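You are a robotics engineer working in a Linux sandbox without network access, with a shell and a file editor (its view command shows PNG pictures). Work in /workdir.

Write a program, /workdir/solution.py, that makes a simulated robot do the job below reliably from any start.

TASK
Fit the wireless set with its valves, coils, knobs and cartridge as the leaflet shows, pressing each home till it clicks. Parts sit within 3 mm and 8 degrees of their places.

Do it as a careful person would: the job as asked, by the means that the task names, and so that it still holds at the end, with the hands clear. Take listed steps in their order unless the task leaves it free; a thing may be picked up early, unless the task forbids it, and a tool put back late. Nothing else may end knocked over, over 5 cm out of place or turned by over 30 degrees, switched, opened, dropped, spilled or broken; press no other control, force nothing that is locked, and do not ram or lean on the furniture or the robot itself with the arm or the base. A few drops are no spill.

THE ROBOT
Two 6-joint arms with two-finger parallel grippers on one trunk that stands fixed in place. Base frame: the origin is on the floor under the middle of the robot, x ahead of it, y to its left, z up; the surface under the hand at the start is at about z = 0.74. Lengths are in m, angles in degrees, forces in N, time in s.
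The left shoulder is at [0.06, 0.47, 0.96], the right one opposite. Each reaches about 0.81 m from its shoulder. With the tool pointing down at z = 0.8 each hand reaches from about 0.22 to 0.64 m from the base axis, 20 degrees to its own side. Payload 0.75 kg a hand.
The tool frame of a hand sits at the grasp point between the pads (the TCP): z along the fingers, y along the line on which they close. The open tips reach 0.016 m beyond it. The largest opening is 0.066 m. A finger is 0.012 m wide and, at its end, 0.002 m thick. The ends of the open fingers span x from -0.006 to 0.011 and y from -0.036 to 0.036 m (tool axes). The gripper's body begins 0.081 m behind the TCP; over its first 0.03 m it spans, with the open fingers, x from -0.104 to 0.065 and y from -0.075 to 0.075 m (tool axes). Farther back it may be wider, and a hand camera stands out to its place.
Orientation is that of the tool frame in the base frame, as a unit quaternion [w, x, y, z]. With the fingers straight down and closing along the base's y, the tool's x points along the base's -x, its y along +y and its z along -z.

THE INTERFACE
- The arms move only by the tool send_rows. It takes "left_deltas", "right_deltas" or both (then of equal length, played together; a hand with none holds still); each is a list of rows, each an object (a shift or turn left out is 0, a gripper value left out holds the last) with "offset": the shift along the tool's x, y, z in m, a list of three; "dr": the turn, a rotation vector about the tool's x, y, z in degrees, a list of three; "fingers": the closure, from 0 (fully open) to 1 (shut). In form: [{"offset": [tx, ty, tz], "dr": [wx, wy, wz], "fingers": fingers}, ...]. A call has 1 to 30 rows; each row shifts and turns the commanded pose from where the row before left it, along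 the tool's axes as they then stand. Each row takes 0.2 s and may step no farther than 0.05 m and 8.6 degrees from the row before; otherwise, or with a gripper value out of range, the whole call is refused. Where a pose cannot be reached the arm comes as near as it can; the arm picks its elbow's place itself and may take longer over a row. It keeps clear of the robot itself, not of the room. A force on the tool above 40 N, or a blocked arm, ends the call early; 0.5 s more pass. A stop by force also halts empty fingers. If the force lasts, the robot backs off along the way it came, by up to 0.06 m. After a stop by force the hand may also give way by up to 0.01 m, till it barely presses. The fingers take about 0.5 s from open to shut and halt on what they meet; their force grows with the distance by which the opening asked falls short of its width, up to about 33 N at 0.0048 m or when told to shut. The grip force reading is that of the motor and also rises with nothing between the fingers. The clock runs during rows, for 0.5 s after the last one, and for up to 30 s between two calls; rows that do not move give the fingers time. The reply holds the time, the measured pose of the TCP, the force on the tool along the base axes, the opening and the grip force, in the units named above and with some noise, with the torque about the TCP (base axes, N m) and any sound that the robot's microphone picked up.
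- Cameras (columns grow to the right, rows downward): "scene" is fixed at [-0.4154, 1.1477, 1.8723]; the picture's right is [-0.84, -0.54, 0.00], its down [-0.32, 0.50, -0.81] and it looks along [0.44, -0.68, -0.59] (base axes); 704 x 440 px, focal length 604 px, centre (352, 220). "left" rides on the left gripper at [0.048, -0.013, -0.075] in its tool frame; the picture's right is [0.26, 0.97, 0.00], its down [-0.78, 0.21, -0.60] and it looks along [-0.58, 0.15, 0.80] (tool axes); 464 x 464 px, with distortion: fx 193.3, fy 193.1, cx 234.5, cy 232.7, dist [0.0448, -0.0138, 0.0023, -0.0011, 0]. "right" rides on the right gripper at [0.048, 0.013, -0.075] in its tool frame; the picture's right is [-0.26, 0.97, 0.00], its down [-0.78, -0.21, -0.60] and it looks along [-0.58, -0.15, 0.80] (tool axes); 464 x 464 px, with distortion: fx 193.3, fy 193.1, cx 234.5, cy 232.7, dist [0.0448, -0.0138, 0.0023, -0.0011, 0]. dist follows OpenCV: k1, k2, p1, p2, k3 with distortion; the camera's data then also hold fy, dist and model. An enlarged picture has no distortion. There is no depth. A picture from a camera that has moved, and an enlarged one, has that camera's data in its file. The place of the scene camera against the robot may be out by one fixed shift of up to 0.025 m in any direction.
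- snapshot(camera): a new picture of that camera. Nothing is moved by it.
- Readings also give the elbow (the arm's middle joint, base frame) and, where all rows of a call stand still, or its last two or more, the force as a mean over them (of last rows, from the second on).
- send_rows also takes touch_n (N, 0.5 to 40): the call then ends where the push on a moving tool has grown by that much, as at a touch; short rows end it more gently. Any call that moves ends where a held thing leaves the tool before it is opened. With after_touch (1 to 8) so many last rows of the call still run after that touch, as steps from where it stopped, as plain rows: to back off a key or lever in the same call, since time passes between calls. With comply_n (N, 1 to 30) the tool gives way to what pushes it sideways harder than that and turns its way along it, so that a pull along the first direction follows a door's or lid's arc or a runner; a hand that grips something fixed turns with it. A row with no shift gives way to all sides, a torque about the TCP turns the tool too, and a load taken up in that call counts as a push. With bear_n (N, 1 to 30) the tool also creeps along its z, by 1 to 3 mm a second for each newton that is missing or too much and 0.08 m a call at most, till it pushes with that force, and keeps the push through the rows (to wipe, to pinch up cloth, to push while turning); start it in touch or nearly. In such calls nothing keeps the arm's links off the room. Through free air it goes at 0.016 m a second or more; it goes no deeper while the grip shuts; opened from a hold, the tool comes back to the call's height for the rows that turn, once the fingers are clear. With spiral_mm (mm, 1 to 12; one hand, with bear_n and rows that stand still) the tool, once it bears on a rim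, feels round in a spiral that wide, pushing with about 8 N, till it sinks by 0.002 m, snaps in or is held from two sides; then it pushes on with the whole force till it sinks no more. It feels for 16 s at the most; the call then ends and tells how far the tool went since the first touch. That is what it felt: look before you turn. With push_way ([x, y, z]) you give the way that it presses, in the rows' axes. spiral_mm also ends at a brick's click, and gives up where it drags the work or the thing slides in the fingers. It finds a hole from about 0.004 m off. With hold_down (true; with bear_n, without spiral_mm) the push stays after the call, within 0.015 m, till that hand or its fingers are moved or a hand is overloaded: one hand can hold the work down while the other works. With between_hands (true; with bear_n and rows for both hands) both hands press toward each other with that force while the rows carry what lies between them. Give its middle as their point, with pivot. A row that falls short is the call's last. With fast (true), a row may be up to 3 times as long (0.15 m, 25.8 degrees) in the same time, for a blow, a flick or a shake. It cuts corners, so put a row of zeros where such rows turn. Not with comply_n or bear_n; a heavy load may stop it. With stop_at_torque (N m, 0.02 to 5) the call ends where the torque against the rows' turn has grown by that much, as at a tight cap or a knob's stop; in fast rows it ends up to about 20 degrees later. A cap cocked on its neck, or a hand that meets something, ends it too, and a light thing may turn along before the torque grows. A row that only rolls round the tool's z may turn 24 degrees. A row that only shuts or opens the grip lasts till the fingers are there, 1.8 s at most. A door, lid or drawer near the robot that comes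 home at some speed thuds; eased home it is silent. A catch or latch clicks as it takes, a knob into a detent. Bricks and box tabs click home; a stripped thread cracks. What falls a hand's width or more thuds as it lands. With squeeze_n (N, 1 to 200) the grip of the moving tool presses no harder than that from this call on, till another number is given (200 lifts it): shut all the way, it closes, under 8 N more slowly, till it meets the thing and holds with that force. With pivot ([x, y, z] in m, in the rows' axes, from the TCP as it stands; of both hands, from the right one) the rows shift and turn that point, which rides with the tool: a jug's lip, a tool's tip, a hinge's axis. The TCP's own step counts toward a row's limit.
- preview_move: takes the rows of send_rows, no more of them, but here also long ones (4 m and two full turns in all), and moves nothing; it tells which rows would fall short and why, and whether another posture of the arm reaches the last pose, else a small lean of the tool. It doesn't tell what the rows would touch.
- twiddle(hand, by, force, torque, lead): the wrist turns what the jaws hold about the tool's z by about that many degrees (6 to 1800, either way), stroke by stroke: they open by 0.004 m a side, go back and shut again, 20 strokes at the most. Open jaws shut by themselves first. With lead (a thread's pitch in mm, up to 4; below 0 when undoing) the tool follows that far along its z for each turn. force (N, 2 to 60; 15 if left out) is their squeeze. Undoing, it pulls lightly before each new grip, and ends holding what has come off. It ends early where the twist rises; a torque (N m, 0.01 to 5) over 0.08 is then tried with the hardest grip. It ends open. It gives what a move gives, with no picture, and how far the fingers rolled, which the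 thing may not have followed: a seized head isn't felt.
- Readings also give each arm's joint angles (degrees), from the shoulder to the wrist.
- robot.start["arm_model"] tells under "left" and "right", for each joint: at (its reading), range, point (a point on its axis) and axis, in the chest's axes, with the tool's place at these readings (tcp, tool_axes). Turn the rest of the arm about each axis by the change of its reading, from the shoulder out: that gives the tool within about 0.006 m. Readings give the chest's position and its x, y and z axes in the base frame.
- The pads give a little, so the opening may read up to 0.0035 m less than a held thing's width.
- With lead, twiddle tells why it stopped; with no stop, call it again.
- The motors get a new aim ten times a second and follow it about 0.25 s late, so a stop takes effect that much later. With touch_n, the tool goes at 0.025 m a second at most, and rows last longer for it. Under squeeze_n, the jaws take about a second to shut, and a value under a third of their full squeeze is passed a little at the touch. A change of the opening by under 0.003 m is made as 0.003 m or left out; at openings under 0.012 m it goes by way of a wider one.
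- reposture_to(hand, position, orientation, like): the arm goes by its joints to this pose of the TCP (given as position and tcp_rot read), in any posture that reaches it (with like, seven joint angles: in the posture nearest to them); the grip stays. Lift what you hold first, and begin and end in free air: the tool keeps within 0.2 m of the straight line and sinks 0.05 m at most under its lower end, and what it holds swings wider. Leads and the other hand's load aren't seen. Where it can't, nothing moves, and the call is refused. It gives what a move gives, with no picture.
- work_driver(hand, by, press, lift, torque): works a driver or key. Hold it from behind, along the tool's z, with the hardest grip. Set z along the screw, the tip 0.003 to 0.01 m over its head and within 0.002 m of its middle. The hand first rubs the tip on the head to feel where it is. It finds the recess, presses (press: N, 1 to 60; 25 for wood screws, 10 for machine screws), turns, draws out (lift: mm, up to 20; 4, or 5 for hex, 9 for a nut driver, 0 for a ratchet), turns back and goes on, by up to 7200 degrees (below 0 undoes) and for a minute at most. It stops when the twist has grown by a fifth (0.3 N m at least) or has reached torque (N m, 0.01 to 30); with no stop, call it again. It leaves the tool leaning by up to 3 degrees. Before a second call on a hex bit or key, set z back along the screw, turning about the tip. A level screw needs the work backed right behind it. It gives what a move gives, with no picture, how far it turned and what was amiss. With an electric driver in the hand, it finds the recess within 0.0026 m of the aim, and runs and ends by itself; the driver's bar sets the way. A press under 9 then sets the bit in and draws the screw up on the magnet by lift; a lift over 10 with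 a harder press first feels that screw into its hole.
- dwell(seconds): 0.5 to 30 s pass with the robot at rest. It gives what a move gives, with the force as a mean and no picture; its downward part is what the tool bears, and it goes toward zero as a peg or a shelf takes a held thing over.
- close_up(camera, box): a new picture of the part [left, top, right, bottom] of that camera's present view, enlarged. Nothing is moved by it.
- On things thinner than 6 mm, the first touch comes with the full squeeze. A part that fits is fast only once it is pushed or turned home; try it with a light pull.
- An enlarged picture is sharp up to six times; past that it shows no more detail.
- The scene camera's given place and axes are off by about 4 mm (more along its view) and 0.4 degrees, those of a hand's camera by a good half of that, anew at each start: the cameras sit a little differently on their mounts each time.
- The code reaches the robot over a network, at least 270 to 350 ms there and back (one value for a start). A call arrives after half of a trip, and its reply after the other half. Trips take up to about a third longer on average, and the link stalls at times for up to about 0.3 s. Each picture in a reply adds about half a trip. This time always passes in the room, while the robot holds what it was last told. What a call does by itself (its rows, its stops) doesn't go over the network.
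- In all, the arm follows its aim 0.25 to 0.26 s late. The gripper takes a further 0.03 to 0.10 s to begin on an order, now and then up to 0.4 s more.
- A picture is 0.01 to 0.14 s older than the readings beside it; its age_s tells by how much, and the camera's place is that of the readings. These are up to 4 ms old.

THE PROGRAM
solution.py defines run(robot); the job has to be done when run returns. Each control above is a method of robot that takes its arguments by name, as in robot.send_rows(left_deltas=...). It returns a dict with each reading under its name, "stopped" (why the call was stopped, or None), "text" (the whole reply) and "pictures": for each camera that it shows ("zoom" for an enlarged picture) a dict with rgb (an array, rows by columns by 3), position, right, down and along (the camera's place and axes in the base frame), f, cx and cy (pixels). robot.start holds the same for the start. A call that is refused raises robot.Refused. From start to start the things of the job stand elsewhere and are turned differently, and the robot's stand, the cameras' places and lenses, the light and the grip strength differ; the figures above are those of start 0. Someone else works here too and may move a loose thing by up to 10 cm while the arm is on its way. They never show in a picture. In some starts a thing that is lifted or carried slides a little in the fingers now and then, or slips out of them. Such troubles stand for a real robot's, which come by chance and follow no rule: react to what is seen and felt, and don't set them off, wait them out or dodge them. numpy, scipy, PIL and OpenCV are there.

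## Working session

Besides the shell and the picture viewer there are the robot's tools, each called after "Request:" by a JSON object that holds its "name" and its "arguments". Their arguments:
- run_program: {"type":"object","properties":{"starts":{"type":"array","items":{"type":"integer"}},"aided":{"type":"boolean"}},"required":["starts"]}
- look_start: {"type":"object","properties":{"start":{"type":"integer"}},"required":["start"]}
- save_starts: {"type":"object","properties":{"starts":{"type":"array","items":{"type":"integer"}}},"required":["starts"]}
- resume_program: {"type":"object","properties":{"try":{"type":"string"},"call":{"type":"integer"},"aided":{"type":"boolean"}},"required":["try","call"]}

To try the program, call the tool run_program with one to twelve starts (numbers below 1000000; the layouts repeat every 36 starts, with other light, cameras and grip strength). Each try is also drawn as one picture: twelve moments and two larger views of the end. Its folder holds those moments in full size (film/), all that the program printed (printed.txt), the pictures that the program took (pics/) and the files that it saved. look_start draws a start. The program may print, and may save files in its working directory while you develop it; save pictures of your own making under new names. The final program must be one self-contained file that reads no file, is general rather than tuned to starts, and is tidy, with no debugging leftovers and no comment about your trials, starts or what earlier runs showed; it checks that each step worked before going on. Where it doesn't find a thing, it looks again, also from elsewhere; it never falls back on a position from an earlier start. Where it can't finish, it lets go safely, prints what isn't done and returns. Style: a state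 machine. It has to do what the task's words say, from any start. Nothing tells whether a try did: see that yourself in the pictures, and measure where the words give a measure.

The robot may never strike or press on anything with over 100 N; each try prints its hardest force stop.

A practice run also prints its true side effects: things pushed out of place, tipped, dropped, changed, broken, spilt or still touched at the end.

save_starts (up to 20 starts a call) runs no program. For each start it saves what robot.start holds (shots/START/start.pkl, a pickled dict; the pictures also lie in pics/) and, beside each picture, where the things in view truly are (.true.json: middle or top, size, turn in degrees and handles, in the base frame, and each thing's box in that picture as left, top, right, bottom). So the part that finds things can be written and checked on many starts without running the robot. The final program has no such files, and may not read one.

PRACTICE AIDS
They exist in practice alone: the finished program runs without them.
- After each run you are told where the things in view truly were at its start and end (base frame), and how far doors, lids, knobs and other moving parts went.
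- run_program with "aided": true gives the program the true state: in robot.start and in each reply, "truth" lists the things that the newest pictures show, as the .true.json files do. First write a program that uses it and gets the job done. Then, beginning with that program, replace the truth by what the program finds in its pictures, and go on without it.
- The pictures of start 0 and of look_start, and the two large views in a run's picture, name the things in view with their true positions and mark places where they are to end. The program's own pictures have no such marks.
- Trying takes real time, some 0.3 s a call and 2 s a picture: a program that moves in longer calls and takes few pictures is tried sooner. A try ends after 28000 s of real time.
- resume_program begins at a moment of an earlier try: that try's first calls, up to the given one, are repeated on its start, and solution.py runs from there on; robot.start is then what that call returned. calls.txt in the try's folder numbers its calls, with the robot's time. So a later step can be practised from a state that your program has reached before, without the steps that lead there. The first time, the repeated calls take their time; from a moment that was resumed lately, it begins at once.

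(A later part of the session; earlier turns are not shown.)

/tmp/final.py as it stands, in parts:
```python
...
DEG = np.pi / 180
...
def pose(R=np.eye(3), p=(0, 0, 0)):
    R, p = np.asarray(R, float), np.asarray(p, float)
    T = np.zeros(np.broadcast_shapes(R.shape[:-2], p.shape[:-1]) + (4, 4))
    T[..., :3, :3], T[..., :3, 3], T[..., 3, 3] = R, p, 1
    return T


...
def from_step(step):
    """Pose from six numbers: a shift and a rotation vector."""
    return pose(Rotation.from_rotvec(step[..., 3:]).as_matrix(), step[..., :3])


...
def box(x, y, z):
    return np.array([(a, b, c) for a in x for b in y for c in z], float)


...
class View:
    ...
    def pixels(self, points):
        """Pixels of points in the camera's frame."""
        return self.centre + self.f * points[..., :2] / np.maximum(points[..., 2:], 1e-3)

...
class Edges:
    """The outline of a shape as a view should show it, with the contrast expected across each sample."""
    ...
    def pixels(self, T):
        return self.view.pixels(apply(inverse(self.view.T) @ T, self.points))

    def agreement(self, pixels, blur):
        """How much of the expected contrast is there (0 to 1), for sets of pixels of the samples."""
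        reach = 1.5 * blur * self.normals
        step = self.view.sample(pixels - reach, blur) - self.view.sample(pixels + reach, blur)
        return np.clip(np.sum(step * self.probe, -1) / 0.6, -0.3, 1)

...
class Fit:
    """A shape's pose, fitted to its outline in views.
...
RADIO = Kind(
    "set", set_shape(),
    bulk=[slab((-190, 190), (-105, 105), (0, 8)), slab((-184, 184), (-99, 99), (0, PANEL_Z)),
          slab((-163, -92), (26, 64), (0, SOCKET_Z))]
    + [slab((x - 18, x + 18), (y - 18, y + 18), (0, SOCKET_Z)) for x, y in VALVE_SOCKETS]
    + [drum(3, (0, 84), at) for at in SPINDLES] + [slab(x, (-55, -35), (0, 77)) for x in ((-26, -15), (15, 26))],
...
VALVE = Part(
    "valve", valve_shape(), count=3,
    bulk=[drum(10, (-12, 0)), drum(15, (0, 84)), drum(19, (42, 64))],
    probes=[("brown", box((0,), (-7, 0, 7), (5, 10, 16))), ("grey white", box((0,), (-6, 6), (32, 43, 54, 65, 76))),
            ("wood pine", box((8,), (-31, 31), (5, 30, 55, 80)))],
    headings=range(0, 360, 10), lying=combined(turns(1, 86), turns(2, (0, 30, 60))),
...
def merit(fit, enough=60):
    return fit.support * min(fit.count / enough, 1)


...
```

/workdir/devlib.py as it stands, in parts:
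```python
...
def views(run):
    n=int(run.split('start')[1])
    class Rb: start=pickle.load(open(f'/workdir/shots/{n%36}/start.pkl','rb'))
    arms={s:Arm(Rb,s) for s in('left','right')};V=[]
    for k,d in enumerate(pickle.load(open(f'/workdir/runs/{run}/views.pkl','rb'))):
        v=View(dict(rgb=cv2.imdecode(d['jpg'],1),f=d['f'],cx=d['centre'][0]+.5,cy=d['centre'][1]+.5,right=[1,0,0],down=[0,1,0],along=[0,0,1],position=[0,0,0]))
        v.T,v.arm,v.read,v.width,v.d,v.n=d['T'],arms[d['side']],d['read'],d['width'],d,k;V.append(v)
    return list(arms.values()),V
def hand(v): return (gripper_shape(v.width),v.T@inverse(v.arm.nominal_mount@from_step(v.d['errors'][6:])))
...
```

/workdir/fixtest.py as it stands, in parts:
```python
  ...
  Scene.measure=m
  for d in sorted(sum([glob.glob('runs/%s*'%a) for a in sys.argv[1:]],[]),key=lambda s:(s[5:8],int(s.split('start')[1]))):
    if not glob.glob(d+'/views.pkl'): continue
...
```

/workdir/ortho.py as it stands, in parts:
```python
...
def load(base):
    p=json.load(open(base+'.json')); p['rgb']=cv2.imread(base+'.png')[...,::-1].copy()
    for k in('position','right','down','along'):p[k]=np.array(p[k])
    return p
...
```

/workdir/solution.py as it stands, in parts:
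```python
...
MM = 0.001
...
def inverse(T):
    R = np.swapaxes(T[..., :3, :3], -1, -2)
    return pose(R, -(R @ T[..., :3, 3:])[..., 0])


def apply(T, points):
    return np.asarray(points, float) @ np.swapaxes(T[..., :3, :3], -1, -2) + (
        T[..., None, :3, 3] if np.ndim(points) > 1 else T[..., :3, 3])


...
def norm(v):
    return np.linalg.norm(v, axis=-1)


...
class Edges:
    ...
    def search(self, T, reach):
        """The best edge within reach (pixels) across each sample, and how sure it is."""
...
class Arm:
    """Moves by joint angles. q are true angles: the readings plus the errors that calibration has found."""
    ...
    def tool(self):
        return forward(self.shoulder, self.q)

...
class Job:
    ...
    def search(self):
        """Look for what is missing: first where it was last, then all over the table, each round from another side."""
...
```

```bash
cd /workdir; ./sm.py 047 | cut -c1-330; cat runs/047_*/printed.txt | head
```

```text
047_start60  Creeepp*(z3.8 m0.80) >Kl_ Krepp* Klep* Rle* >Gl_ Glep* ~Vr~S Vreeppepp*(z3.8 m0.42) Vrepp* Vreep* I cpu130 | 
047_start61  Crepp(z1.9 m0.79 no)P(z5. m0.74 no) Kr >Kl_ Krep×4* Klep* Glep* >Rr_ Rlep* Vreepp* Vrepp* Vreepp* I(z3.2 m0.52)(z3.1 m0.56) cpu129 | 
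047_start62  Crep* Kr Kr Kreeepp* Klep* >Gl_ Glep* Rlep* >Vr_ Vreepepp* Vreeppepp* Vreepp* I cpu131 | 
047_start63  Cree* Klep* Kleppp* Glep* >Rl_ Rlepep* Vrepp* Vrep* Vreep* I(z3.8 m0.52)(z3.4 m0.59) cpu117 | 
047_start64  Cre* Kreppp* Klep* >Rl_ >Gl >Gl_ Gle* Rle* Vreepepp* Vreeepep×7(z3.3 m0.63 no)P(z2.6 m0.27 no)(z5. m0.46) Vreppepeepepepppeep×8*(z2. m0.33) I(z1.6 m0.45) cpu159 | 
047_start66  Cr Cre* Krepp* Klep* Glep* >Rl_ Rlep* Vrep* Vrepp*(z1.5 m0.22) Vrepeepepeepp* I(z2.7 m0.40) cpu119 | 
047_start67  >Cr Cr !right arm was stopped:  26 (right hand): held thing left tool; command!S Crep* Kleppp* Klepp* Gle* Rlep* >Vr_ Vr !right arm was stopped:  7 (right hand): held thing left tool; commande! ~Vr~S Vrepp* >Vr_ Vreepp* Vreepp* I(z-0.6 m0.46) cpu179 | 
047_start68  Cre* ~Kl~S Klepp* Krep×5*(z-4.1 m0.75) Glep* Rlepepp* ~Vr~S >Vr_ >Vr_ Vreepp* Vreep* Vreepp* I cpu161 | 
```

```bash
cd /workdir && ls runs/045_start55 | grep -v "^o[0-9]"; ls runs/045_start55/film | head -20; ls runs/045_start55/pics | tail -3; grep -n "CHECK valve\|PRESSED" runs/045_start55/trace.txt | tail -16 | cut -c1-120; sed -n 284,302p src/c_models.py
```

```text
calls.txt
film
film.png
moves.pkl
pics
plans.pkl
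printed.txt
solution.py
trace.txt
views.pkl
00_0s.png
01_36s.png
02_78s.png
03_119s.png
04_189s.png
05_261s.png
06_408s.png
07_564s.png
08_701s.png
09_823s.png
10_1015s.png
11_1138s.png
876_zoom.png
877_zoom.json
877_zoom.png
597:   PRESSED height 7.2 tilt 2.5 slid 0.3 False
607:   PRESSED height 5.3 tilt 1.4 slid 0.7 False
618:   PRESSED height 1.2 tilt 1.3 slid 0.9 True
621:   CHECK valve 311 [ 0.1 -0.1 -0.4 -0.1 -0.8  0.1] merit 0.63 clicked True
722:   PRESSED height 7.7 tilt 0.8 slid 0.2 False
730:   PRESSED height 5.2 tilt 0.8 slid 0.3 False
740:   PRESSED height 1.3 tilt 1.0 slid 0.4 True
743:   CHECK valve 372 [ 0.   0.1  3.1  0.6 -0.4 -0.2] merit 0.56 clicked True
790:   PRESSED height 9.8 tilt 2.4 slid 0.5 False
797:   PRESSED height 7.8 tilt 1.4 slid 1.9 False
804:   PRESSED height 5.4 tilt 1.5 slid 2.4 False
813:   PRESSED height 2.0 tilt 2.4 slid 2.9 True
816:   CHECK valve 404 [   1.8   -1.     1.5   -5.7   -0.2 -179.5] merit 0.56 clicked True
836:   CHECK valve 416 [-0.1 -0.   0.3  1.1  0.3  0.1] merit 0.62 clicked True
839:   CHECK valve 418 [-0.  -0.1 -0.5 -0.2  0.  -0. ] merit 0.61 clicked True
842:   CHECK valve 420 [   1.5   -0.5    2.7   -3.6   -0.6 -179.5] merit 0.52 clicked True
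VALVE = Part(
    "valve", valve_shape(), count=3,
    bulk=[drum(10, (-12, 0)), drum(15, (0, 84)), drum(19, (42, 64))],
    probes=[("brown", box((0,), (-7, 0, 7), (5, 10, 16))), ("grey white", box((0,), (-6, 6), (32, 43, 54, 65, 76))),
            ("wood pine", box((8,), (-31, 31), (5, 30, 55, 80)))],
    headings=range(0, 360, 10), lying=combined(turns(1, 86), turns(2, (0, 30, 60))),
    seats=[(*at, SOCKET_Z) for at in VALVE_SOCKETS], travel=11.3, tip=-11.3, push_width=8, catch=1.8, mouth=2.1,
    symmetry=all_round(4), spins=pose(turns(2, range(-48, 45, 6))), marks=slice(0, 4),
    steady=np.vstack([tilted([0], 1), tilted([86], 36)]), askew=tilted([35, 62, 110], 24),
    tell=((0, 0, 11), 17, "brown"),
    grips=[(leaning(lean, turns(2, spin)), (0, 0, 53), 6, 38, ((lean - 50) / 22) ** 2)
           for lean in (40, 50, 60, 70) for spin in range(0, 90, 10)]
    + [(R, (0, 0, z), 8, width, np.inf) for z, width in ((53, 38), (12, 30), (32, 31))
       for spin in range(0, 90, 15) for R in carrying(turns(2, spin))],
    balls=[(0, 0, -3, 11), (0, 0, 12, 16), (0, 0, 50, 19), (0, 0, 73, 15)], handle=(53 * MM * UP, 19 * MM, 3, True))

STEPS = [[CARTRIDGE], [KNOB], [coil_kind("red coil", RED, "red"), coil_kind("green coil", GREEN, "green")], [VALVE]]
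PARTS = [kind for step in STEPS for kind in step]
KINDS = [RADIO, LEAFLET] + BLOCKS + PARTS
```

```bash
cd /workdir && sed -n 804,817p runs/045_start55/trace.txt | cut -c1-150; python3 - <<'EOF'
from devlib import *
np.set_printoptions(precision=1,suppress=True,linewidth=150)
M=pickle.load(open('runs/045_start55/moves.pkl','rb'));V=pickle.load(open('runs/045_start55/views.pkl','rb'))
C=[l.split() for l in open('runs/045_start55/calls.txt')]
import re
t=float(re.findall(r'STATE let_go t=(\d+)',open('runs/045_start55/trace.txt').read())[-1])
for m in M:
    if t-12<m['t']<t+5: print('%.1f'%m['t'],[c[0] for c in C if abs(float(c[1])-m['t'])<.06],m['names'][1:4],m['force'],(m['aim']-m['read'])/DEG)
print(V[402]['errors'].tolist(),V[402]['side'])
EOF
```

```text
   PRESSED height 5.4 tilt 1.5 slid 2.4 False
      press 7 [0.1 0.2 0.3] [ 2.7 -0.1  7.2] [ 0.3 -0.3 -0. ]
      press 10 [0.1 0.1 0.3] [1.9 0.5 9.8] [ 0.3 -0.3 -0. ]
      press 13 [-0.5 -0.4 -0.1] [ 1.6  0.1 12.2] [ 0.3 -0.1  0. ]
      press 16 [-0.5 -0.4 -0.5] [-1.1 -1.  15.2] [ 0.3 -0.1  0.2]
  reply ['heard: snap']
      press 19 [-0.7 -1.  -4.1] [ 2.6  0.6 16.4] [0.4 0.3 0.1]
   set tracked 401 [ 0.2 -0.1  0.2 -0.   0.2  0. ] 0.84 359
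   off 402 [-1.8  1.1  2.   0.3 -2.4  0.5] sup 0.74 force [2.  0.1 1.4]
   PRESSED height 2.0 tilt 2.4 slid 2.9 True
STATE let_go t=1054
   set tracked 403 [-0.4  0.3 -0.5 -0.1  0.  -0. ] 0.76 282
   CHECK valve 404 [   1.8   -1.     1.5   -5.7   -0.2 -179.5] merit 0.56 clicked True
STATE plan t=1058
1042.1 ['768'] ['press', 'bear_down', 'press'] [ 2.7 -0.1  7.2] [ 0.3 -1.1 -1.4 -2.  -0.4  1.7]
1043.9 ['769'] ['press', 'bear_down', 'press'] [1.9 0.5 9.8] [ 0.3  0.7 -0.2 -1.1 -1.   0.7]
1045.7 ['770'] ['press', 'bear_down', 'press'] [ 1.6  0.1 12.2] [ 0.3  1.   0.1 -0.9 -1.2  0.4]
1047.5 ['771'] ['press', 'bear_down', 'press'] [-1.1 -1.  15.2] [ 0.3  1.3  0.3 -1.1 -1.4  0.2]
1049.3 ['772'] ['press', 'bear_down', 'press'] [ 2.6  0.6 16.4] [ 0.2  1.3  0.6 -1.6 -1.4  0.7]
1051.2 ['773'] ['press', 'bear_down', 'press'] [2.  0.1 1.4] [ 0.2  1.7  0.7 -2.2 -1.8  1.2]
1054.2 ['776'] ['press', 'press', 'run'] [ 0.5  0.9 -1.8] [ 0.2 -0.3 -0.8 -0.8 -0.3  0.9]
1055.4 ['777'] ['let_go', 'run', 'run'] [ 0.8  0.3 -0.4] [-0.  -0.6 -0.8 -0.4 -0.4  0.4]
1058.4 ['778'] ['glide', 'straight', 'let_go'] [-0.2 -0.9 -4.4] [ -0.    6.7   0.6  14.    1.5 -16.3]
[0.012620036636083576, 0.008753376691312797, -0.016741000752236505, 0.0029879652989247686, -0.010673567049433418, -0.005597481375006052, 0.00011675942074094021, -0.002154292798908663, 0.00039632776028781196, -0.0016926274904880973, 0.0020506205407538965, 0.0014435148857670655] right
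```

```bash
cd /workdir && cat > /tmp/mk.py <<'EOF'
import pickle,sys
V=pickle.load(open('/workdir/runs/045_start55/views.pkl','rb'))
s=open('/workdir/v/solution_045.py').read()
s+='\nERRORS=%r\n'%V[402]['errors'].tolist()+'''
def run(robot):
    arm=Arm(robot,'right');arm.errors=np.array(ERRORS);arm.aim=arm.read+np.array([0.2,-0.3,-0.8,-0.8,-0.3,0.9])*DEG
    def truth(label):
        T=robot.snapshot(camera='right')['truth'];T=T['things'] if isinstance(T,dict) else T
        t=min([t for t in T if 'valve' in t['name']],key=lambda t:norm(np.array(t['centre'])-(0.49,-0.176,0.857)))
        print(label,np.array(t['centre'])*1000,'tilt',t['tilt'],t['foot_top_z'],'tcp',arm.tool[:3,3]/MM,arm.force,arm.clicked)
    tip=apply(inverse(arm.tool),np.array([0.49,-0.176,0.81]))
    truth('start')
'''+sys.argv[1]
open('/workdir/solution.py','w').write(s)
EOF
python3 /tmp/mk.py "
    for k in range(3):
        arm.steer(np.zeros(3),arm.tool[:3,3]+(0,1.5*MM,0),free=False);truth('steered')
    arm.press(tip,0);truth('relaxed')
    arm.grip(50*MM);truth('open')
"
```

```text
(no output)
```

Request:
{"name": "resume_program", "arguments": {"try": "045_start55", "call": 776, "aided": true}}

```text
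start 55: the program ran to its end; ended at 1064 s after 11 calls; force stops 0; side effects: none; picture: runs/048_start55/film.png
truly, at the start (base frame, m): wireless set middle [0.44, -0.046, 0.782], turned -90.0 degrees; radio valve middle [0.602, -0.254, 0.758], turned -35.0 degrees; radio valve middle [0.4, -0.453, 0.757], turned 152.0 degrees; radio valve middle [0.591, -0.452, 0.758], turned -56.0 degrees; red coil middle [0.347, 0.32, 0.749], turned -138.0 degrees; green coil middle [0.604, 0.368, 0.749], turned -33.0 degrees; tuning knob middle [0.263, 0.171, 0.751], turned 147.0 degrees; tuning knob middle [0.489, 0.452, 0.751], turned 177.0 degrees; yellow cartridge middle [0.453, -0.546, 0.746], turned -25.0 degrees; cartridge rest middle [0.38, -0.346, 0.746], turned -90.0 degrees; valve block middle [0.49, -0.381, 0.752], turned -90.0 degrees; coil block middle [0.586, 0.274, 0.752], turned -61.0 degrees
truly, at the end (base frame, m): wireless set middle [0.44, -0.046, 0.782], turned -90.0 degrees; radio valve middle [0.49, -0.101, 0.857], turned -90.0 degrees; radio valve middle [0.49, -0.179, 0.858], turned 180.0 degrees; radio valve middle [0.49, -0.026, 0.857], turned 180.0 degrees; red coil middle [0.485, 0.106, 0.847], turned 90.0 degrees; green coil middle [0.485, 0.057, 0.847], turned 89.0 degrees; tuning knob middle [0.395, 0.059, 0.821], turned 75.0 degrees; tuning knob middle [0.395, -0.151, 0.821], turned 61.0 degrees; yellow cartridge middle [0.395, -0.046, 0.816], turned -90.0 degrees; valve block middle [0.49, -0.381, 0.752], turned -90.0 degrees; cartridge rest middle [0.38, -0.346, 0.746], turned -90.0 degrees; leaflet middle [0.763, -0.054, 0.873], turned -89.0 degrees
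start [ 490. -179.  858.] tilt 3 [0.807, 0.909] tcp [ 489.8 -177.2  874.4] [ 0.8  1.1 -1.3] False
steered [ 490. -179.  858.] tilt 3 [0.807, 0.909] tcp [ 489.9 -177.1  874.4] [-2.7 -1.7 -1.9] False
steered [ 490. -179.  858.] tilt 3 [0.807, 0.909] tcp [ 489.9 -177.1  874.4] [-3.8 -2.1  0.2] False
steered [ 490. -179.  858.] tilt 3 [0.807, 0.909] tcp [ 490.  -177.1  874.4] [-3.5 -1.6 -0.3] False
relaxed [ 490. -179.  858.] tilt 3 [0.807, 0.909] tcp [ 490.  -177.   874.4] [ 2.6  1.2 -1.2] False
open [ 490. -179.  858.] tilt 3 [0.807, 0.909] tcp [ 489.8 -176.6  874.8] [0.1 0.4 0.9] False
```

```bash
cd /workdir && python3 /tmp/mk.py "
    keep=moved(arm.tool,np.array([0,3*MM,0]))
    for f in (10,18,25):
        arm.press(tip,f,keep);truth('pressed %d'%f)
    arm.press(tip,0);truth('relaxed')
    for k in range(2):
        arm.steer(np.zeros(3),arm.tool[:3,3]+(0,8*MM,0),free=False);truth('steered')
    arm.press(tip,0);truth('relaxed')
    arm.grip(50*MM);truth('open')
"
```

```text
(no output)
```

Request:
{"name": "resume_program", "arguments": {"try": "045_start55", "call": 776, "aided": true}}

```text
start 55: the program ran to its end; ended at 1071 s after 17 calls; force stops 0; side effects: none; picture: runs/049_start55/film.png
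truly, at the start (base frame, m): wireless set middle [0.44, -0.046, 0.782], turned -90.0 degrees; radio valve middle [0.602, -0.254, 0.758], turned -35.0 degrees; radio valve middle [0.4, -0.453, 0.757], turned 152.0 degrees; radio valve middle [0.591, -0.452, 0.758], turned -56.0 degrees; red coil middle [0.347, 0.32, 0.749], turned -138.0 degrees; green coil middle [0.604, 0.368, 0.749], turned -33.0 degrees; tuning knob middle [0.263, 0.171, 0.751], turned 147.0 degrees; tuning knob middle [0.489, 0.452, 0.751], turned 177.0 degrees; yellow cartridge middle [0.453, -0.546, 0.746], turned -25.0 degrees; cartridge rest middle [0.38, -0.346, 0.746], turned -90.0 degrees; valve block middle [0.49, -0.381, 0.752], turned -90.0 degrees; coil block middle [0.586, 0.274, 0.752], turned -61.0 degrees
truly, at the end (base frame, m): wireless set middle [0.44, -0.046, 0.782], turned -90.0 degrees; radio valve middle [0.49, -0.101, 0.857], turned -90.0 degrees; radio valve middle [0.492, -0.174, 0.858], turned 180.0 degrees; radio valve middle [0.49, -0.026, 0.857], turned 180.0 degrees; red coil middle [0.485, 0.106, 0.847], turned 90.0 degrees; green coil middle [0.485, 0.057, 0.847], turned 89.0 degrees; tuning knob middle [0.395, 0.059, 0.821], turned 75.0 degrees; tuning knob middle [0.395, -0.151, 0.821], turned 61.0 degrees; yellow cartridge middle [0.395, -0.046, 0.816], turned -90.0 degrees; valve block middle [0.49, -0.381, 0.752], turned -90.0 degrees; cartridge rest middle [0.38, -0.346, 0.746], turned -90.0 degrees; leaflet middle [0.763, -0.054, 0.873], turned -89.0 degrees
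start [ 490. -179.  858.] tilt 3 [0.807, 0.909] tcp [ 489.8 -177.2  874.4] [ 0.8  1.1 -1.3] False
pressed 10 [ 490. -178.  858.] tilt 3 [0.807, 0.909] tcp [ 489.8 -177.1  874.3] [-1.8 -2.2 10.6] False
pressed 18 [ 490. -178.  858.] tilt 3 [0.807, 0.908] tcp [ 489.9 -176.4  874.3] [-2.3 -0.5 16.6] False
pressed 25 [ 490. -178.  857.] tilt 2 [0.807, 0.908] tcp [ 489.9 -176.   874.1] [ 0.1 -0.4 23. ] False
relaxed [ 490. -177.  857.] tilt 2 [0.807, 0.908] tcp [ 489.9 -175.3  874. ] [ 3.   1.2 -1.4] False
steered [ 491. -175.  857.] tilt 2 [0.807, 0.908] tcp [ 491.1 -172.6  873.8] [-6.6 -6.2  3.5] False
steered [ 492. -174.  858.] tilt 3 [0.806, 0.909] tcp [ 492.4 -170.8  874. ] [-8.6 -7.4  4.7] False
relaxed [ 492. -174.  858.] tilt 4 [0.806, 0.91] tcp [ 492.4 -170.4  874.1] [ 2.   1.2 -1.5] False
open [ 492. -174.  858.] tilt 4 [0.806, 0.91] tcp [ 493.6 -170.8  875.4] [ 4.   1.9 -1.7] False
```

```bash
cd /workdir && cp v/solution_045.py solution.py && python3 - <<'EOF'
import glob,re,numpy as np
num=lambda s:np.array([float(x) for x in s.split()])
for f in sorted(glob.glob('runs/04[357]_*/trace.txt')):
    L=open(f).read().splitlines();kind='';o=[]
    for i,l in enumerate(L):
        if l.startswith('MOVE'): kind=l.split()[1]
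        if l.startswith('STATE let_go') and kind=='valve':
            off=[num(re.search(r'\[(.*?)\]',x)[1]) for x in L[i-4:i] if x.startswith('   off')][-1]
            c=[x for x in L[i:i+6] if 'CHECK' in x][0];ck=num(re.search(r'\[(.*?)\]',c)[1])
            m=off[:2]+37*np.radians([off[4],-off[3]])
            o.append('t%.1f m%.1f z%.1f|c%.1f'%(np.hypot(*off[3:5]),np.hypot(*m),off[2],np.hypot(*ck[3:5])))
    print(f[5:16],'   '.join(o))
EOF
```

```text
043_start45 t0.6 m2.4 z2.1|c0.9   t0.9 m2.5 z2.7|c0.4   t0.9 m3.2 z2.0|c0.4
043_start46 t1.3 m3.4 z2.5|c0.6   t0.5 m2.9 z2.7|c0.1   t1.0 m2.3 z1.8|c0.6
043_start47 t0.4 m2.4 z2.2|c0.2   t0.9 m1.7 z1.3|c1.0   t0.9 m3.1 z2.4|c0.7
043_start48 t1.3 m2.1 z1.8|c0.6   t0.9 m2.6 z2.3|c2.2   t2.1 m3.4 z2.0|c4.7
043_start49 t1.4 m2.6 z2.1|c0.3   t1.2 m1.1 z2.6|c0.3   t0.8 m2.3 z2.4|c0.2
043_start50 t4.8 m5.0 z3.0|c0.3   t1.9 m3.9 z2.4|c0.5   t1.7 m2.9 z7.1|c0.8
043_start51 t0.1 m2.3 z1.9|c0.2   t0.8 m2.5 z2.2|c0.4   t1.4 m1.8 z2.1|c0.8
043_start52 t1.3 m3.9 z2.3|c0.5   t2.3 m3.6 z1.9|c0.8   t0.9 m1.5 z2.5|c1.4
045_start45 t1.9 m3.7 z1.8|c0.5   t0.9 m2.4 z2.9|c0.4   t0.5 m2.7 z2.4|c0.4
045_start53 t0.4 m1.8 z2.5|c0.4   t1.6 m2.5 z1.9|c1.7   t1.6 m1.0 z2.2|c0.4
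045_start54 t1.1 m3.5 z2.3|c0.6   t2.1 m1.8 z3.4|c1.2   t0.3 m2.3 z2.0|c0.2
045_start55 t1.3 m3.2 z2.4|c0.8   t0.9 m3.1 z2.7|c0.7   t2.4 m3.5 z2.0|c5.7
045_start56 t2.7 m4.4 z2.7|c1.7   t1.4 m2.6 z1.4|c1.1   t3.3 m4.1 z2.7|c0.7
045_start57 t0.6 m2.8 z1.9|c3.1   t1.1 m3.0 z2.4|c0.1   t1.1 m3.0 z2.4|c0.8
045_start58 t1.5 m3.3 z2.1|c1.7   t1.7 m1.1 z3.0|c1.6   t1.1 m3.5 z2.6|c0.6
045_start59 t0.7 m2.0 z2.6|c0.7   t0.3 m2.5 z2.3|c0.8   t1.1 m3.1 z2.5|c1.5
047_start60 t0.2 m2.5 z2.5|c0.4   t2.7 m4.0 z1.7|c1.3   t1.0 m2.9 z2.5|c0.7
047_start61 t1.9 m3.5 z1.7|c0.5   t0.3 m2.3 z1.8|c0.5   t2.3 m3.7 z2.3|c5.7
047_start62 t3.4 m5.2 z3.1|c1.4   t0.4 m2.5 z2.5|c1.1   t1.3 m2.9 z2.8|c0.2
047_start63 t2.6 m2.6 z1.7|c0.7   t0.4 m1.8 z1.7|c0.6   t1.5 m3.6 z2.1|c0.4
047_start64 t0.6 m3.0 z2.5|c0.8   t6.5 m3.7 z5.7|c9.6   t2.5 m1.0 z1.8|c3.9
047_start66 t0.3 m0.1 z1.0|c0.5   t0.4 m1.3 z1.7|c0.2   t4.0 m3.9 z2.5|c0.6
047_start67 t0.3 m2.1 z1.3|c0.0   t2.3 m3.2 z2.5|c0.6   t1.7 m3.8 z2.6|c1.0
047_start68 t1.1 m3.3 z2.6|c0.7   t1.1 m2.5 z2.0|c0.4   t0.5 m3.0 z2.6|c1.1
```

```bash
cd /workdir && grep -n "def valve_shape" -A12 src/c_models.py; python3 - <<'EOF'
import cv2,glob,numpy as np
ims=[cv2.imread(glob.glob('/workdir/runs/045_start55/o%03d_*.jpg'%n)[0]) for n in (311,402,404)]
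print(ims[0].shape)
cv2.imwrite('/workdir/v/m.png',np.hstack([cv2.resize(i,(520,520),interpolation=cv2.INTER_AREA) for i in ims]))
EOF
```

```text
41:def valve_shape():
42-    return Shape(pin_solids(VALVE_PINS, 12) + [
43-        (lathe([(15, 0), (15, 21.5)], sides=32), BROWN, 1),
44-        (lathe([(12.5, 21.5), (18.8, 48), (19.3, 55), (14.7, 71.5)]), GLASS, 0.3),
45-        (lathe([(14.5, 71.5), (11.5, 81), (5, 87.5)]), STEEL, 0.1)])
46-
47-
48-def coil_shape(colour):
49-    ring = np.stack(np.split(lathe([(r, x) for r in (12.8, 27) for x in (-7.85, 7.85)], (0, 41.3), 24, 0), 4), 1)
50-    return Shape(pin_solids(COIL_PINS, 12) + [(box((-8.1, 8.1), (-16.3, 16.3), (0, 16.7)), BLACK, 1)]
51-                 + [(np.vstack([ring[k - 1], ring[k]]), colour, 1) for k in range(24)])
52-
53-
(464, 464, 3)
```

View /workdir/v/m.png

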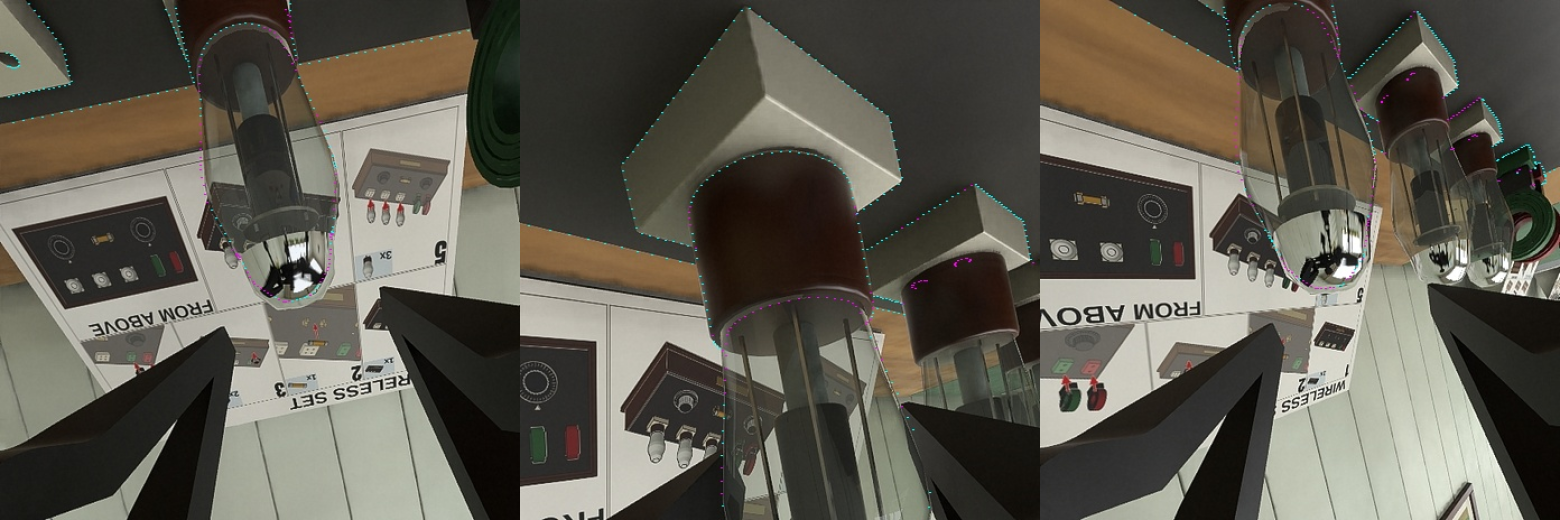

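```bash
cd /workdir && python3 - <<'EOF'
import re
for run,k in (('043_start48',2),('047_start61',2),('045_start54',1),('045_start54',2),('047_start64',2),('043_start50',0)):
    L=open(f'runs/{run}/trace.txt').read().splitlines();kind='';n=0
    for i,l in enumerate(L):
        if l.startswith('MOVE'): kind=l.split()[1]
        if l.startswith('STATE let_go') and kind=='valve':
            if n==k:
                print(run);P=[j for j in range(i-40,i) if 'PRESSED' in L[j]]
                for x in L[P[-2]-1:i+4]:
                    if re.search(r'off|CHECK|snap|press (1[69]|2)',x): print(x[:120])
            n+=1
EOF
```

```text
043_start48
   off 396 [-1.3  1.4  4.9  0.8 -0.4  0.5] sup 0.66 force [-0.3  0.4  1. ]
  reply ['heard: snap']
      press 16 [-1.6 -1.7 -3.3] [ 1.9  0.4 13.6] [0.  0.2 0.1]
   off 398 [-1.4  1.5  2.  -1.1 -1.8  0.1] sup 0.71 force [ 1.4 -0.3  1. ]
   CHECK valve 400 [   1.9   -1.7    1.7   -4.1    2.2 -179.7] merit 0.48 clicked True
047_start61
   off 361 [-1.7  1.5  6.  -1.1  0.2  0.5] sup 0.70 force [-0.4  1.6 -0.2]
      press 16 [-0.  -0.1 -0.7] [-2.   1.2 15.2] [-0.2  0.1  0.5]
  reply ['heard: snap']
      press 19 [-1.6 -1.5 -4.4] [ 2.9  2.1 14. ] [-0.2  0.7  0.7]
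   off 363 [-1.7  1.4  2.3 -2.  -1.2  0.5] sup 0.71 force [ 0.8 -0.1  1.2]
   CHECK valve 365 [   1.7   -1.6    2.5   -3.4    4.6 -179.5] merit 0.55 clicked True
045_start54
   off 415 [-2.8 -1.   6.7 -1.6  2.4  1.9] sup 0.63 force [-5.  -2.2  2.5]
      press 16 [-0.5  0.3 -1.4] [-5.7 -2.  17. ] [-0.3 -0.7  0.1]
      press 19 [-0.4  0.4 -1.6] [-0.   0.3 19.2] [-0.2 -0.7  0.1]
      press 22 [-0.1  0.  -4.8] [ 3.4  1.4 20. ] [-0.2 -0.4  0.1]
  reply ['heard: snap']
   off 417 [-2.9 -1.2  3.4 -1.   1.8  2.3] sup 0.63 force [-1.1  0.3  0.9]
   CHECK valve 419 [ 0.1  0.2  1.9 -0.2  1.2 -0. ] merit 0.57 clicked True
045_start54
   off 445 [-2.3  0.7  6.   0.8  1.2 -1.7] sup 0.71 force [1.3 0.7 0.4]
      press 16 [ 0.8 -0.  -0.4] [-0.2 -1.5 16.4] [-0.1 -0.3 -0.2]
      press 19 [ 0.6  0.2 -0.7] [ 0.6 -0.8 18.6] [-0.  -0.3 -0.1]
  reply ['heard: snap']
      press 22 [-0.9  0.1 -4.7] [ 3.4  3.2 17.4] [ 0.1  0.2 -0.1]
   off 447 [-2.2  0.6  2.   0.3 -0.1 -2.3] sup 0.75 force [-0.1 -0.7  0.2]
   CHECK valve 449 [-0.3  0.  -0.2  0.2  0.  -0.3] merit 0.65 clicked True
047_start64
   off 456 [-0.6 -0.1  1.9  0.9  2.8  2.7] sup 0.66 force [-0.9 -0.6  2.5]
      press 16 [ 0.4 -0.2 -0.3] [-1.7 -0.4 17.4] [ 0.1 -0.6  0. ]
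      press 19 [ 0.4 -0.3 -0.4] [ 2.3 -0.8 19.9] [ 0.1 -0.6  0. ]
      press 22 [ 0.5 -0.2 -0.4] [ 0.2 -1.1 23.6] [ 0.1 -0.6 -0.1]
      press 25 [ 0.4 -0.3 -0.4] [ 4.3 -1.  25.8] [ 0.1 -0.6 -0. ]
  reply ['heard: snap']
      press 28 [ 0.4 -0.3 -0.5] [-6.8 -0.9 29.4] [ 0.2 -0.7 -0.1]
   off 458 [-1.2 -0.2  1.8  1.2  2.2  2.8] sup 0.68 force [1.1 0.1 2.5]
   CHECK valve 460 [   1.1    0.2    2.     3.9   -0.5 -177.1] merit 0.33 clicked True
043_start50
   off 268 [-2.7 -1.4  7.  -0.6 -0.5 -0.9] sup 0.69 force [-0.1 -1.4  1.2]
      press 16 [0.2 0.3 0. ] [ 1.3  2.5 15.7] [-0.1 -0.1 -0.1]
      press 19 [-0.   0.2 -0.2] [ 3.3  3.7 17.8] [-0.1 -0.1 -0.1]
  reply ['heard: snap']
      press 22 [-1.1 -1.  -4.1] [ 1.6  2.1 18.6] [ 0.   0.5 -0. ]
   off 270 [-1.7 -1.   3.   1.4 -4.6 -1.1] sup 0.72 force [0.5 0.4 2.4]
   CHECK valve 272 [-0.2 -0.2 -0.4 -0.   0.3  0. ] merit 0.59 clicked True
```

```bash
cd /workdir && sed -n 1,39p devlib.py | cut -c1-220; grep -n "^class Fit" -A62 src/b_shapes.py; grep -n "^def seek" -A24 src/b_shapes.py
```

```text
import sys,pickle,glob,json
sys.path.insert(0,'/workdir/src')
import numpy as np
np.set_printoptions(precision=3,suppress=True,linewidth=170)
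for _f in sorted(glob.glob('/workdir/src/[a-h]_*.py')): exec(compile(open(_f).read(),_f,'exec'))
def draw(view,shape,T,others=(),scale=2,im=None):
    if im is None: im=cv2.resize(view.rgb,None,fx=scale,fy=scale,interpolation=cv2.INTER_CUBIC)
    e=Edges(view,shape,T,others)
    if len(e.points)<2: return im
    at,sure=e.search(T,2.5);p=e.pixels(T)
    for a,b,s in zip(p,at,sure):
        ok=s>.3 and np.linalg.norm(a-b)<1.5
        x,y=((a+.5)*scale).astype(int)
        im[max(y-1,0):y+1,max(x-1,0):x+1]=(0,255,255) if ok else (255,0,255)
    return im
def tile(ims,cols,out='/workdir/v/m.png',labels=None):
    h=max(i.shape[0] for i in ims);w=max(i.shape[1] for i in ims);W=np.zeros((h*((len(ims)+cols-1)//cols),w*cols,3),'u1')
    for k,i in enumerate(ims):
        i=np.ascontiguousarray(i)
        if labels: cv2.putText(i,str(labels[k]),(4,16),0,.5,(255,255,0),1,cv2.LINE_AA)
        W[h*(k//cols):h*(k//cols)+i.shape[0],w*(k%cols):w*(k%cols)+i.shape[1]]=i
    cv2.imwrite(out,W[...,::-1])
def log(run): return pickle.load(open(f'/workdir/runs/{run}/log.pkl','rb'))
def tool_pose(r,s): return pose(Rotation.from_quat(np.roll(r[s+'_tcp_rot'],-1)).as_matrix(),r[s+'_position'])
def truth(n):
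    th=[]
    for f in sorted(glob.glob(f'/workdir/shots/{n%36}/pics/*.true.json')):
        for t in json.load(open(f))['things']:
            if not any(t['name']==u['name'] and np.allclose(t['centre'],u['centre'],atol=.003) for u in th): th.append(t)
    return th
def views(run):
    n=int(run.split('start')[1])
    class Rb: start=pickle.load(open(f'/workdir/shots/{n%36}/start.pkl','rb'))
    arms={s:Arm(Rb,s) for s in('left','right')};V=[]
    for k,d in enumerate(pickle.load(open(f'/workdir/runs/{run}/views.pkl','rb'))):
        v=View(dict(rgb=cv2.imdecode(d['jpg'],1),f=d['f'],cx=d['centre'][0]+.5,cy=d['centre'][1]+.5,right=[1,0,0],down=[0,1,0],along=[0,0,1],position=[0,0,0]))
        v.T,v.arm,v.read,v.width,v.d,v.n=d['T'],arms[d['side']],d['read'],d['width'],d,k;V.append(v)
    return list(arms.values()),V
def hand(v): return (gripper_shape(v.width),v.T@inverse(v.arm.nominal_mount@from_step(v.d['errors'][6:])))
257:class Fit:
258-    """A shape's pose, fitted to its outline in views.
259-
260-    spread is the doubt of the guess along and about the axes of frame, the shape's own by default.
261-    """
262-
263-    def __init__(self, views, shape, guess, spread, others=(), reach=4 * MM, frame=None, start=None):
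264-        frame = guess if frame is None else frame
265-        local, prior = inverse(frame) @ guess, np.diag(1 / np.asarray(spread, float) ** 2)
266-        self.T = guess if start is None else start
267-        self.count, self.support, self.edges, self.stiffness = 0, 0.0, [], prior
268-        state = to_step(inverse(frame) @ self.T @ inverse(local))
269-        for narrowing in (1, 0.6, 0.3, 0.15, 0):
270-            self.edges = [e for e in (Edges(v, shape, self.T, others) for v in views) if len(e.points) > 3]
271-            if not self.edges:
272-                return
273-            reaches = [max(2.5, narrowing * reach * e.pixels_per_metre) for e in self.edges]
274-            found = [e.search(self.T, r) for e, r in zip(self.edges, reaches)]
275-            sure, weights = np.concatenate([s for _, s in found]), np.concatenate([e.weights for e in self.edges])
276-            scale = np.concatenate([np.full(len(e.points), r) for e, r in zip(self.edges, reaches)])
277-            for tight in (0.6, 0.35, 0.2, 0.2):
278-                trials = frame @ from_step(state + np.vstack([np.zeros(6), 1e-5 * np.eye(6)])) @ local
279-                misses = np.concatenate([np.sum((e.pixels(trials) - at) * e.normals, -1)
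280-                                         for e, (at, _) in zip(self.edges, found)], 1)
281-                miss, slope = misses[0], (misses[1:] - misses[0]) / 1e-5
282-                width = np.maximum(0.7, tight * scale)
283-                trust = sure * weights / (1 + (miss / width) ** 2) ** 2 / (3 * width) ** 2
284-                self.stiffness = (slope * trust) @ slope.T + prior
285-                state = state - np.linalg.solve(self.stiffness, (slope * trust) @ miss + prior @ state)
286-            self.T = frame @ from_step(state) @ local
287-        self.met = (sure > 0.3) & (np.abs(miss) < 1.5)
288-        self.owner = np.concatenate([e.owner for e in self.edges])
289-        self.count, self.support = int(self.met.sum()), float(np.average(self.met, weights=weights))
290-
291-    def support_of(self, solids):
292-        """The share of these solids' outline that was found, and how many samples of it were in view."""
293-        chosen = (self.owner >= solids.start) & (self.owner < solids.stop) if self.edges else np.zeros(0, bool)
294-        return (float(self.met[chosen].mean()) if chosen.any() else 0.0), int(chosen.sum())
295-
296-
297-def seek(view, shape, guess, spread, others, frame):
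298-    """The pose near the guess at which the outline agrees best, by a random search that narrows step by step."""
299-    random, local, best = np.random.default_rng(0), inverse(frame) @ guess, np.zeros((1, 6))
300-    edges, score = Edges(view, shape, guess, others, spacing=3), np.zeros(1)
301-    edges.thin_out(160)
302-    if len(edges.points) < 8:
303-        return guess, 0.0
304-    for scale, count in ((1, 2000), (0.5, 1000), (0.3, 700), (0.17, 500), (0.1, 500)):
305-        trials = best[random.integers(len(best), size=count)] + random.normal(size=(count, 6)) * spread * scale
306-        pixels = edges.pixels(frame @ from_step(trials) @ local)
307-        blur = float(np.clip(np.round(0.25 * scale * max(spread[:3]) * edges.pixels_per_metre), 1, 8))
308-        score = np.average(edges.agreement(pixels, blur), 1, edges.weights) - 0.004 * norm(trials / spread) ** 2
309-        best = trials[np.argsort(-score)[:int(25 * scale) + 2]]
310-    return frame @ from_step(best[0]) @ local, float(score.max())
297:def seek(view, shape, guess, spread, others, frame):
298-    """The pose near the guess at which the outline agrees best, by a random search that narrows step by step."""
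299-    random, local, best = np.random.default_rng(0), inverse(frame) @ guess, np.zeros((1, 6))
300-    edges, score = Edges(view, shape, guess, others, spacing=3), np.zeros(1)
301-    edges.thin_out(160)
302-    if len(edges.points) < 8:
303-        return guess, 0.0
304-    for scale, count in ((1, 2000), (0.5, 1000), (0.3, 700), (0.17, 500), (0.1, 500)):
305-        trials = best[random.integers(len(best), size=count)] + random.normal(size=(count, 6)) * spread * scale
306-        pixels = edges.pixels(frame @ from_step(trials) @ local)
307-        blur = float(np.clip(np.round(0.25 * scale * max(spread[:3]) * edges.pixels_per_metre), 1, 8))
308-        score = np.average(edges.agreement(pixels, blur), 1, edges.weights) - 0.004 * norm(trials / spread) ** 2
309-        best = trials[np.argsort(-score)[:int(25 * scale) + 2]]
310-    return frame @ from_step(best[0]) @ local, float(score.max())
```

```bash
cd /workdir && cat > leantest.py <<'EOF'
from devlib import *
import re
np.set_printoptions(precision=1,suppress=True,linewidth=170)
def lean_of(vs,place,others):
    leans=box(*[np.arange(-6,6.1,0.5)]*2,(0,))*DEG
    pivot=place@pose(p=(0,0,-5*MM));poses=pivot@from_step(np.c_[0*leans,leans])@pose(p=(0,0,5.3*MM))
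    e=Edges(vs[-1],VALVE.shape,place,others)
    if len(e.points)<4: return None
    sc=np.average(e.agreement(e.pixels(poses),1.4),1,e.weights);best=poses[sc.argmax()]
    return Fit(vs,VALVE.shape,best,np.repeat([0.4*MM,0.4*MM,2*DEG],(2,1,3)),others,1.2*MM)
for run in sys.argv[1:]:
    for d in sorted(glob.glob('runs/%s*'%run)):
        arms,V=views(d[5:]);st='';res={}
        for l in open(d+'/trace.txt'):
            if l.startswith('STATE'): st=l.split()[1]
            if 'CHECK valve' in l and 'True' in l:
                n=int(l.split()[2]);T,radio=V[n].d['poses'];k=np.argmin(norm((radio@VALVE.seats)[:,:3,3]-T[:3,3]))
                others=[hand(V[n]),(RADIO.shape,radio)]
                f=lean_of([V[n-1],V[n]],radio@VALVE.seats[k],others)
                if f: res.setdefault(k,[]).append('%s%+.1f%+.1f(%.0f)'%(st[0],*((apply(f.T,VALVE.middle)-apply(radio@VALVE.seats[k],VALVE.middle))[:2]/MM),100*merit(f)))
        print(d[5:],' | '.join(' '.join(res.get(k,[])) for k in range(3)))
EOF
python3 leantest.py 043_start48 045 047
```

```text
043_start48 l-4.0-0.3(48) i-1.7-0.7(58) | l+0.4-4.6(58) i-0.6-0.3(51) | l-2.4-3.9(37) i-0.1-1.6(48)
045_start45 l-4.2+3.0(4) i+1.0+0.7(38) | l+0.3+2.7(49) i+0.9+1.1(43) | l-4.0+1.0(33) i+2.1+0.6(42)
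045_start53 l-1.7-1.3(48) i-0.7+1.2(57) | l+0.5-1.0(11) i+0.4-0.7(44) | l-0.8-3.2(63) i-0.3+1.0(50)
045_start54 l-4.1-1.0(57) i-0.8-2.3(58) | l+1.9-3.6(50) i-0.9+2.0(46) | l-0.6+0.5(61) i-0.3-0.0(51)
045_start55 l-3.4+0.6(53) i-1.0-0.1(62) | l-0.5-2.7(59) i-2.0-0.8(62) | l+0.6-3.6(49) i+1.2-2.3(45)
045_start56 l-4.2+1.9(17) i-2.6-1.9(58) | l+3.4-4.3(1) i-0.3+0.4(54) | l-4.3+0.3(46) i-1.1+0.5(56)
045_start57 l-4.3-0.1(42) i+0.0-0.6(50) | l-3.8+0.5(51) i+0.4+0.1(52) | l-1.0+1.2(65) i+0.3+0.3(52)
045_start58 l+1.2-1.3(64) i-0.4-0.0(69) | l+0.5-4.4(57) i-0.8-2.1(68) | l-3.1-4.4(47) i-0.4-0.8(65)
045_start59 l-2.7+0.3(53) i-0.6-0.8(59) | l-3.6+0.4(50) i-2.2-2.9(59) | l-4.0-0.6(64) i+0.7-0.0(57)
047_start60 l-2.5+3.5(20) i+1.0-1.0(53) | l+4.1-0.0(16) i-0.2+0.3(66) | l-3.9-0.0(56) i-0.3+0.6(54)
047_start61 l-4.2-1.5(7) i+0.7+0.6(46) | l+0.4+2.7(71) i+0.7+0.7(50) | l-4.5-3.6(51) i-0.9-1.3(60)
047_start62 l-4.4+0.2(52) i-2.0-0.5(62) | l-3.5+1.5(53) i-1.7-1.0(63) | l-3.0+0.6(47) i+0.5-0.4(49)
047_start63 l-4.2-1.3(40) i-0.8+0.9(71) | l-1.8+1.9(61) i+0.9-0.2(41) | l-0.5+1.3(68) i+0.7+0.2(50)
047_start64 l+0.3+2.9(49) i-1.6-0.9(64) | p+0.4-0.1(36) i+0.1+0.3(49) | l+0.2-1.0(14) i+0.9+2.4(51)
047_start66 l-1.7+1.7(45) i-1.2-1.0(62) | l-1.4+0.2(55) i-1.0-0.2(55) | l+0.4-0.1(12) i+0.6-0.2(40)
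047_start67 l-4.6-0.9(17) i-1.0-1.3(66) | l-1.5-0.3(62) i-0.2-0.5(51) | l-4.1-0.5(58) i+0.1-0.3(40)
047_start68 l-3.6+0.6(59) i-1.3+0.9(66) | l-3.7+1.0(55) i-0.9-1.0(62) | l-3.5-1.4(50) i+0.5-0.6(48)
```

```bash
cd /workdir && python3 /tmp/mk.py "
    for force,amp in ((20,4),(20,6),(20,8)):
        keep=arm.tool
        for way in all_round(4)[:,0]:
            arm.press(tip,force,moved(keep,amp*MM*way));truth('%d %d %s'%(force,amp,way.round()[:2]))
        arm.press(tip,force);arm.press(tip,0);truth('relaxed')
    arm.grip(50*MM);truth('open')
"
```

```text
(no output)
```

Request:
{"name": "resume_program", "arguments": {"try": "045_start55", "call": 776, "aided": true}}

```text
start 55: the program ran to its end; ended at 1096 s after 36 calls; force stops 0; side effects: none; picture: runs/050_start55/film.png
truly, at the start (base frame, m): wireless set middle [0.44, -0.046, 0.782], turned -90.0 degrees; radio valve middle [0.602, -0.254, 0.758], turned -35.0 degrees; radio valve middle [0.4, -0.453, 0.757], turned 152.0 degrees; radio valve middle [0.591, -0.452, 0.758], turned -56.0 degrees; red coil middle [0.347, 0.32, 0.749], turned -138.0 degrees; green coil middle [0.604, 0.368, 0.749], turned -33.0 degrees; tuning knob middle [0.263, 0.171, 0.751], turned 147.0 degrees; tuning knob middle [0.489, 0.452, 0.751], turned 177.0 degrees; yellow cartridge middle [0.453, -0.546, 0.746], turned -25.0 degrees; cartridge rest middle [0.38, -0.346, 0.746], turned -90.0 degrees; valve block middle [0.49, -0.381, 0.752], turned -90.0 degrees; coil block middle [0.586, 0.274, 0.752], turned -61.0 degrees
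truly, at the end (base frame, m): wireless set middle [0.44, -0.046, 0.782], turned -90.0 degrees; radio valve middle [0.49, -0.101, 0.857], turned -90.0 degrees; radio valve middle [0.49, -0.176, 0.857], turned 180.0 degrees; radio valve middle [0.49, -0.026, 0.857], turned 180.0 degrees; red coil middle [0.485, 0.106, 0.847], turned 90.0 degrees; green coil middle [0.485, 0.057, 0.847], turned 89.0 degrees; tuning knob middle [0.395, 0.059, 0.821], turned 75.0 degrees; tuning knob middle [0.395, -0.151, 0.821], turned 61.0 degrees; yellow cartridge middle [0.395, -0.046, 0.816], turned -90.0 degrees; valve block middle [0.49, -0.381, 0.752], turned -90.0 degrees; cartridge rest middle [0.38, -0.346, 0.746], turned -90.0 degrees; leaflet middle [0.763, -0.054, 0.873], turned -89.0 degrees
start [ 490. -179.  858.] tilt 3 [0.807, 0.909] tcp [ 489.8 -177.2  874.4] [ 0.8  1.1 -1.3] False
20 4 [ 1. -0.] [ 490. -178.  858.] tilt 2 [0.807, 0.908] tcp [ 490.2 -176.6  874. ] [-2.6 -0.4 19.8] False
20 4 [ 0. -1.] [ 490. -178.  858.] tilt 3 [0.807, 0.909] tcp [ 489.4 -176.8  874.5] [ 6.7  7.  15.5] False
20 4 [-1. -0.] [ 490. -179.  858.] tilt 3 [0.807, 0.909] tcp [ 489.3 -177.1  874.5] [10.5  5.3 13.7] False
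20 4 [-0.  1.] [ 490. -178.  858.] tilt 3 [0.807, 0.909] tcp [ 489.6 -176.8  874.4] [-3.3 -2.3 18.4] False
relaxed [ 490. -178.  858.] tilt 2 [0.807, 0.909] tcp [ 489.1 -176.3  874. ] [ 5.9  2.7 -4.7] False
20 6 [ 1. -0.] [ 490. -177.  857.] tilt 1 [0.807, 0.908] tcp [ 490.2 -175.   873.7] [-6.1 -0.9 18.9] False
20 6 [ 0. -1.] [ 490. -177.  857.] tilt 1 [0.807, 0.908] tcp [ 489.6 -175.4  874. ] [10.7  9.  14.6] False
20 6 [-1. -0.] [ 489. -178.  858.] tilt 3 [0.806, 0.909] tcp [ 488.2 -176.9  874.2] [12.1  6.3 13.4] False
20 6 [-0.  1.] [ 490. -177.  857.] tilt 1 [0.807, 0.908] tcp [ 489.4 -175.   873.3] [-2.9 -2.6 19. ] False
relaxed [ 489. -177.  857.] tilt 1 [0.807, 0.908] tcp [ 488.8 -174.2  873.3] [ 4.5  2.6 -4.2] False
20 8 [ 1. -0.] [ 490. -176.  857.] tilt 0 [0.807, 0.907] tcp [ 490.3 -173.3  873.2] [-12.6  -5.7  24.3] False
20 8 [ 0. -1.] [ 490. -177.  857.] tilt 1 [0.807, 0.908] tcp [ 489.2 -174.4  873.4] [11.1  9.9 14. ] False
20 8 [-1. -0.] [ 488. -178.  858.] tilt 3 [0.806, 0.909] tcp [ 487.4 -176.5  873.9] [12.9  5.5 13.7] False
20 8 [-0.  1.] [ 490. -176.  857.] tilt 0 [0.807, 0.907] tcp [ 489.9 -173.8  872.6] [-5.1 -4.3 19.6] False
relaxed [ 490. -176.  857.] tilt 0 [0.807, 0.907] tcp [ 489.8 -173.6  872.4] [ 4.1  2.6 -4.3] False
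open [ 490. -176.  857.] tilt 0 [0.807, 0.907] tcp [ 489.7 -173.4  872.7] [0.2 0.2 0.7] False
```

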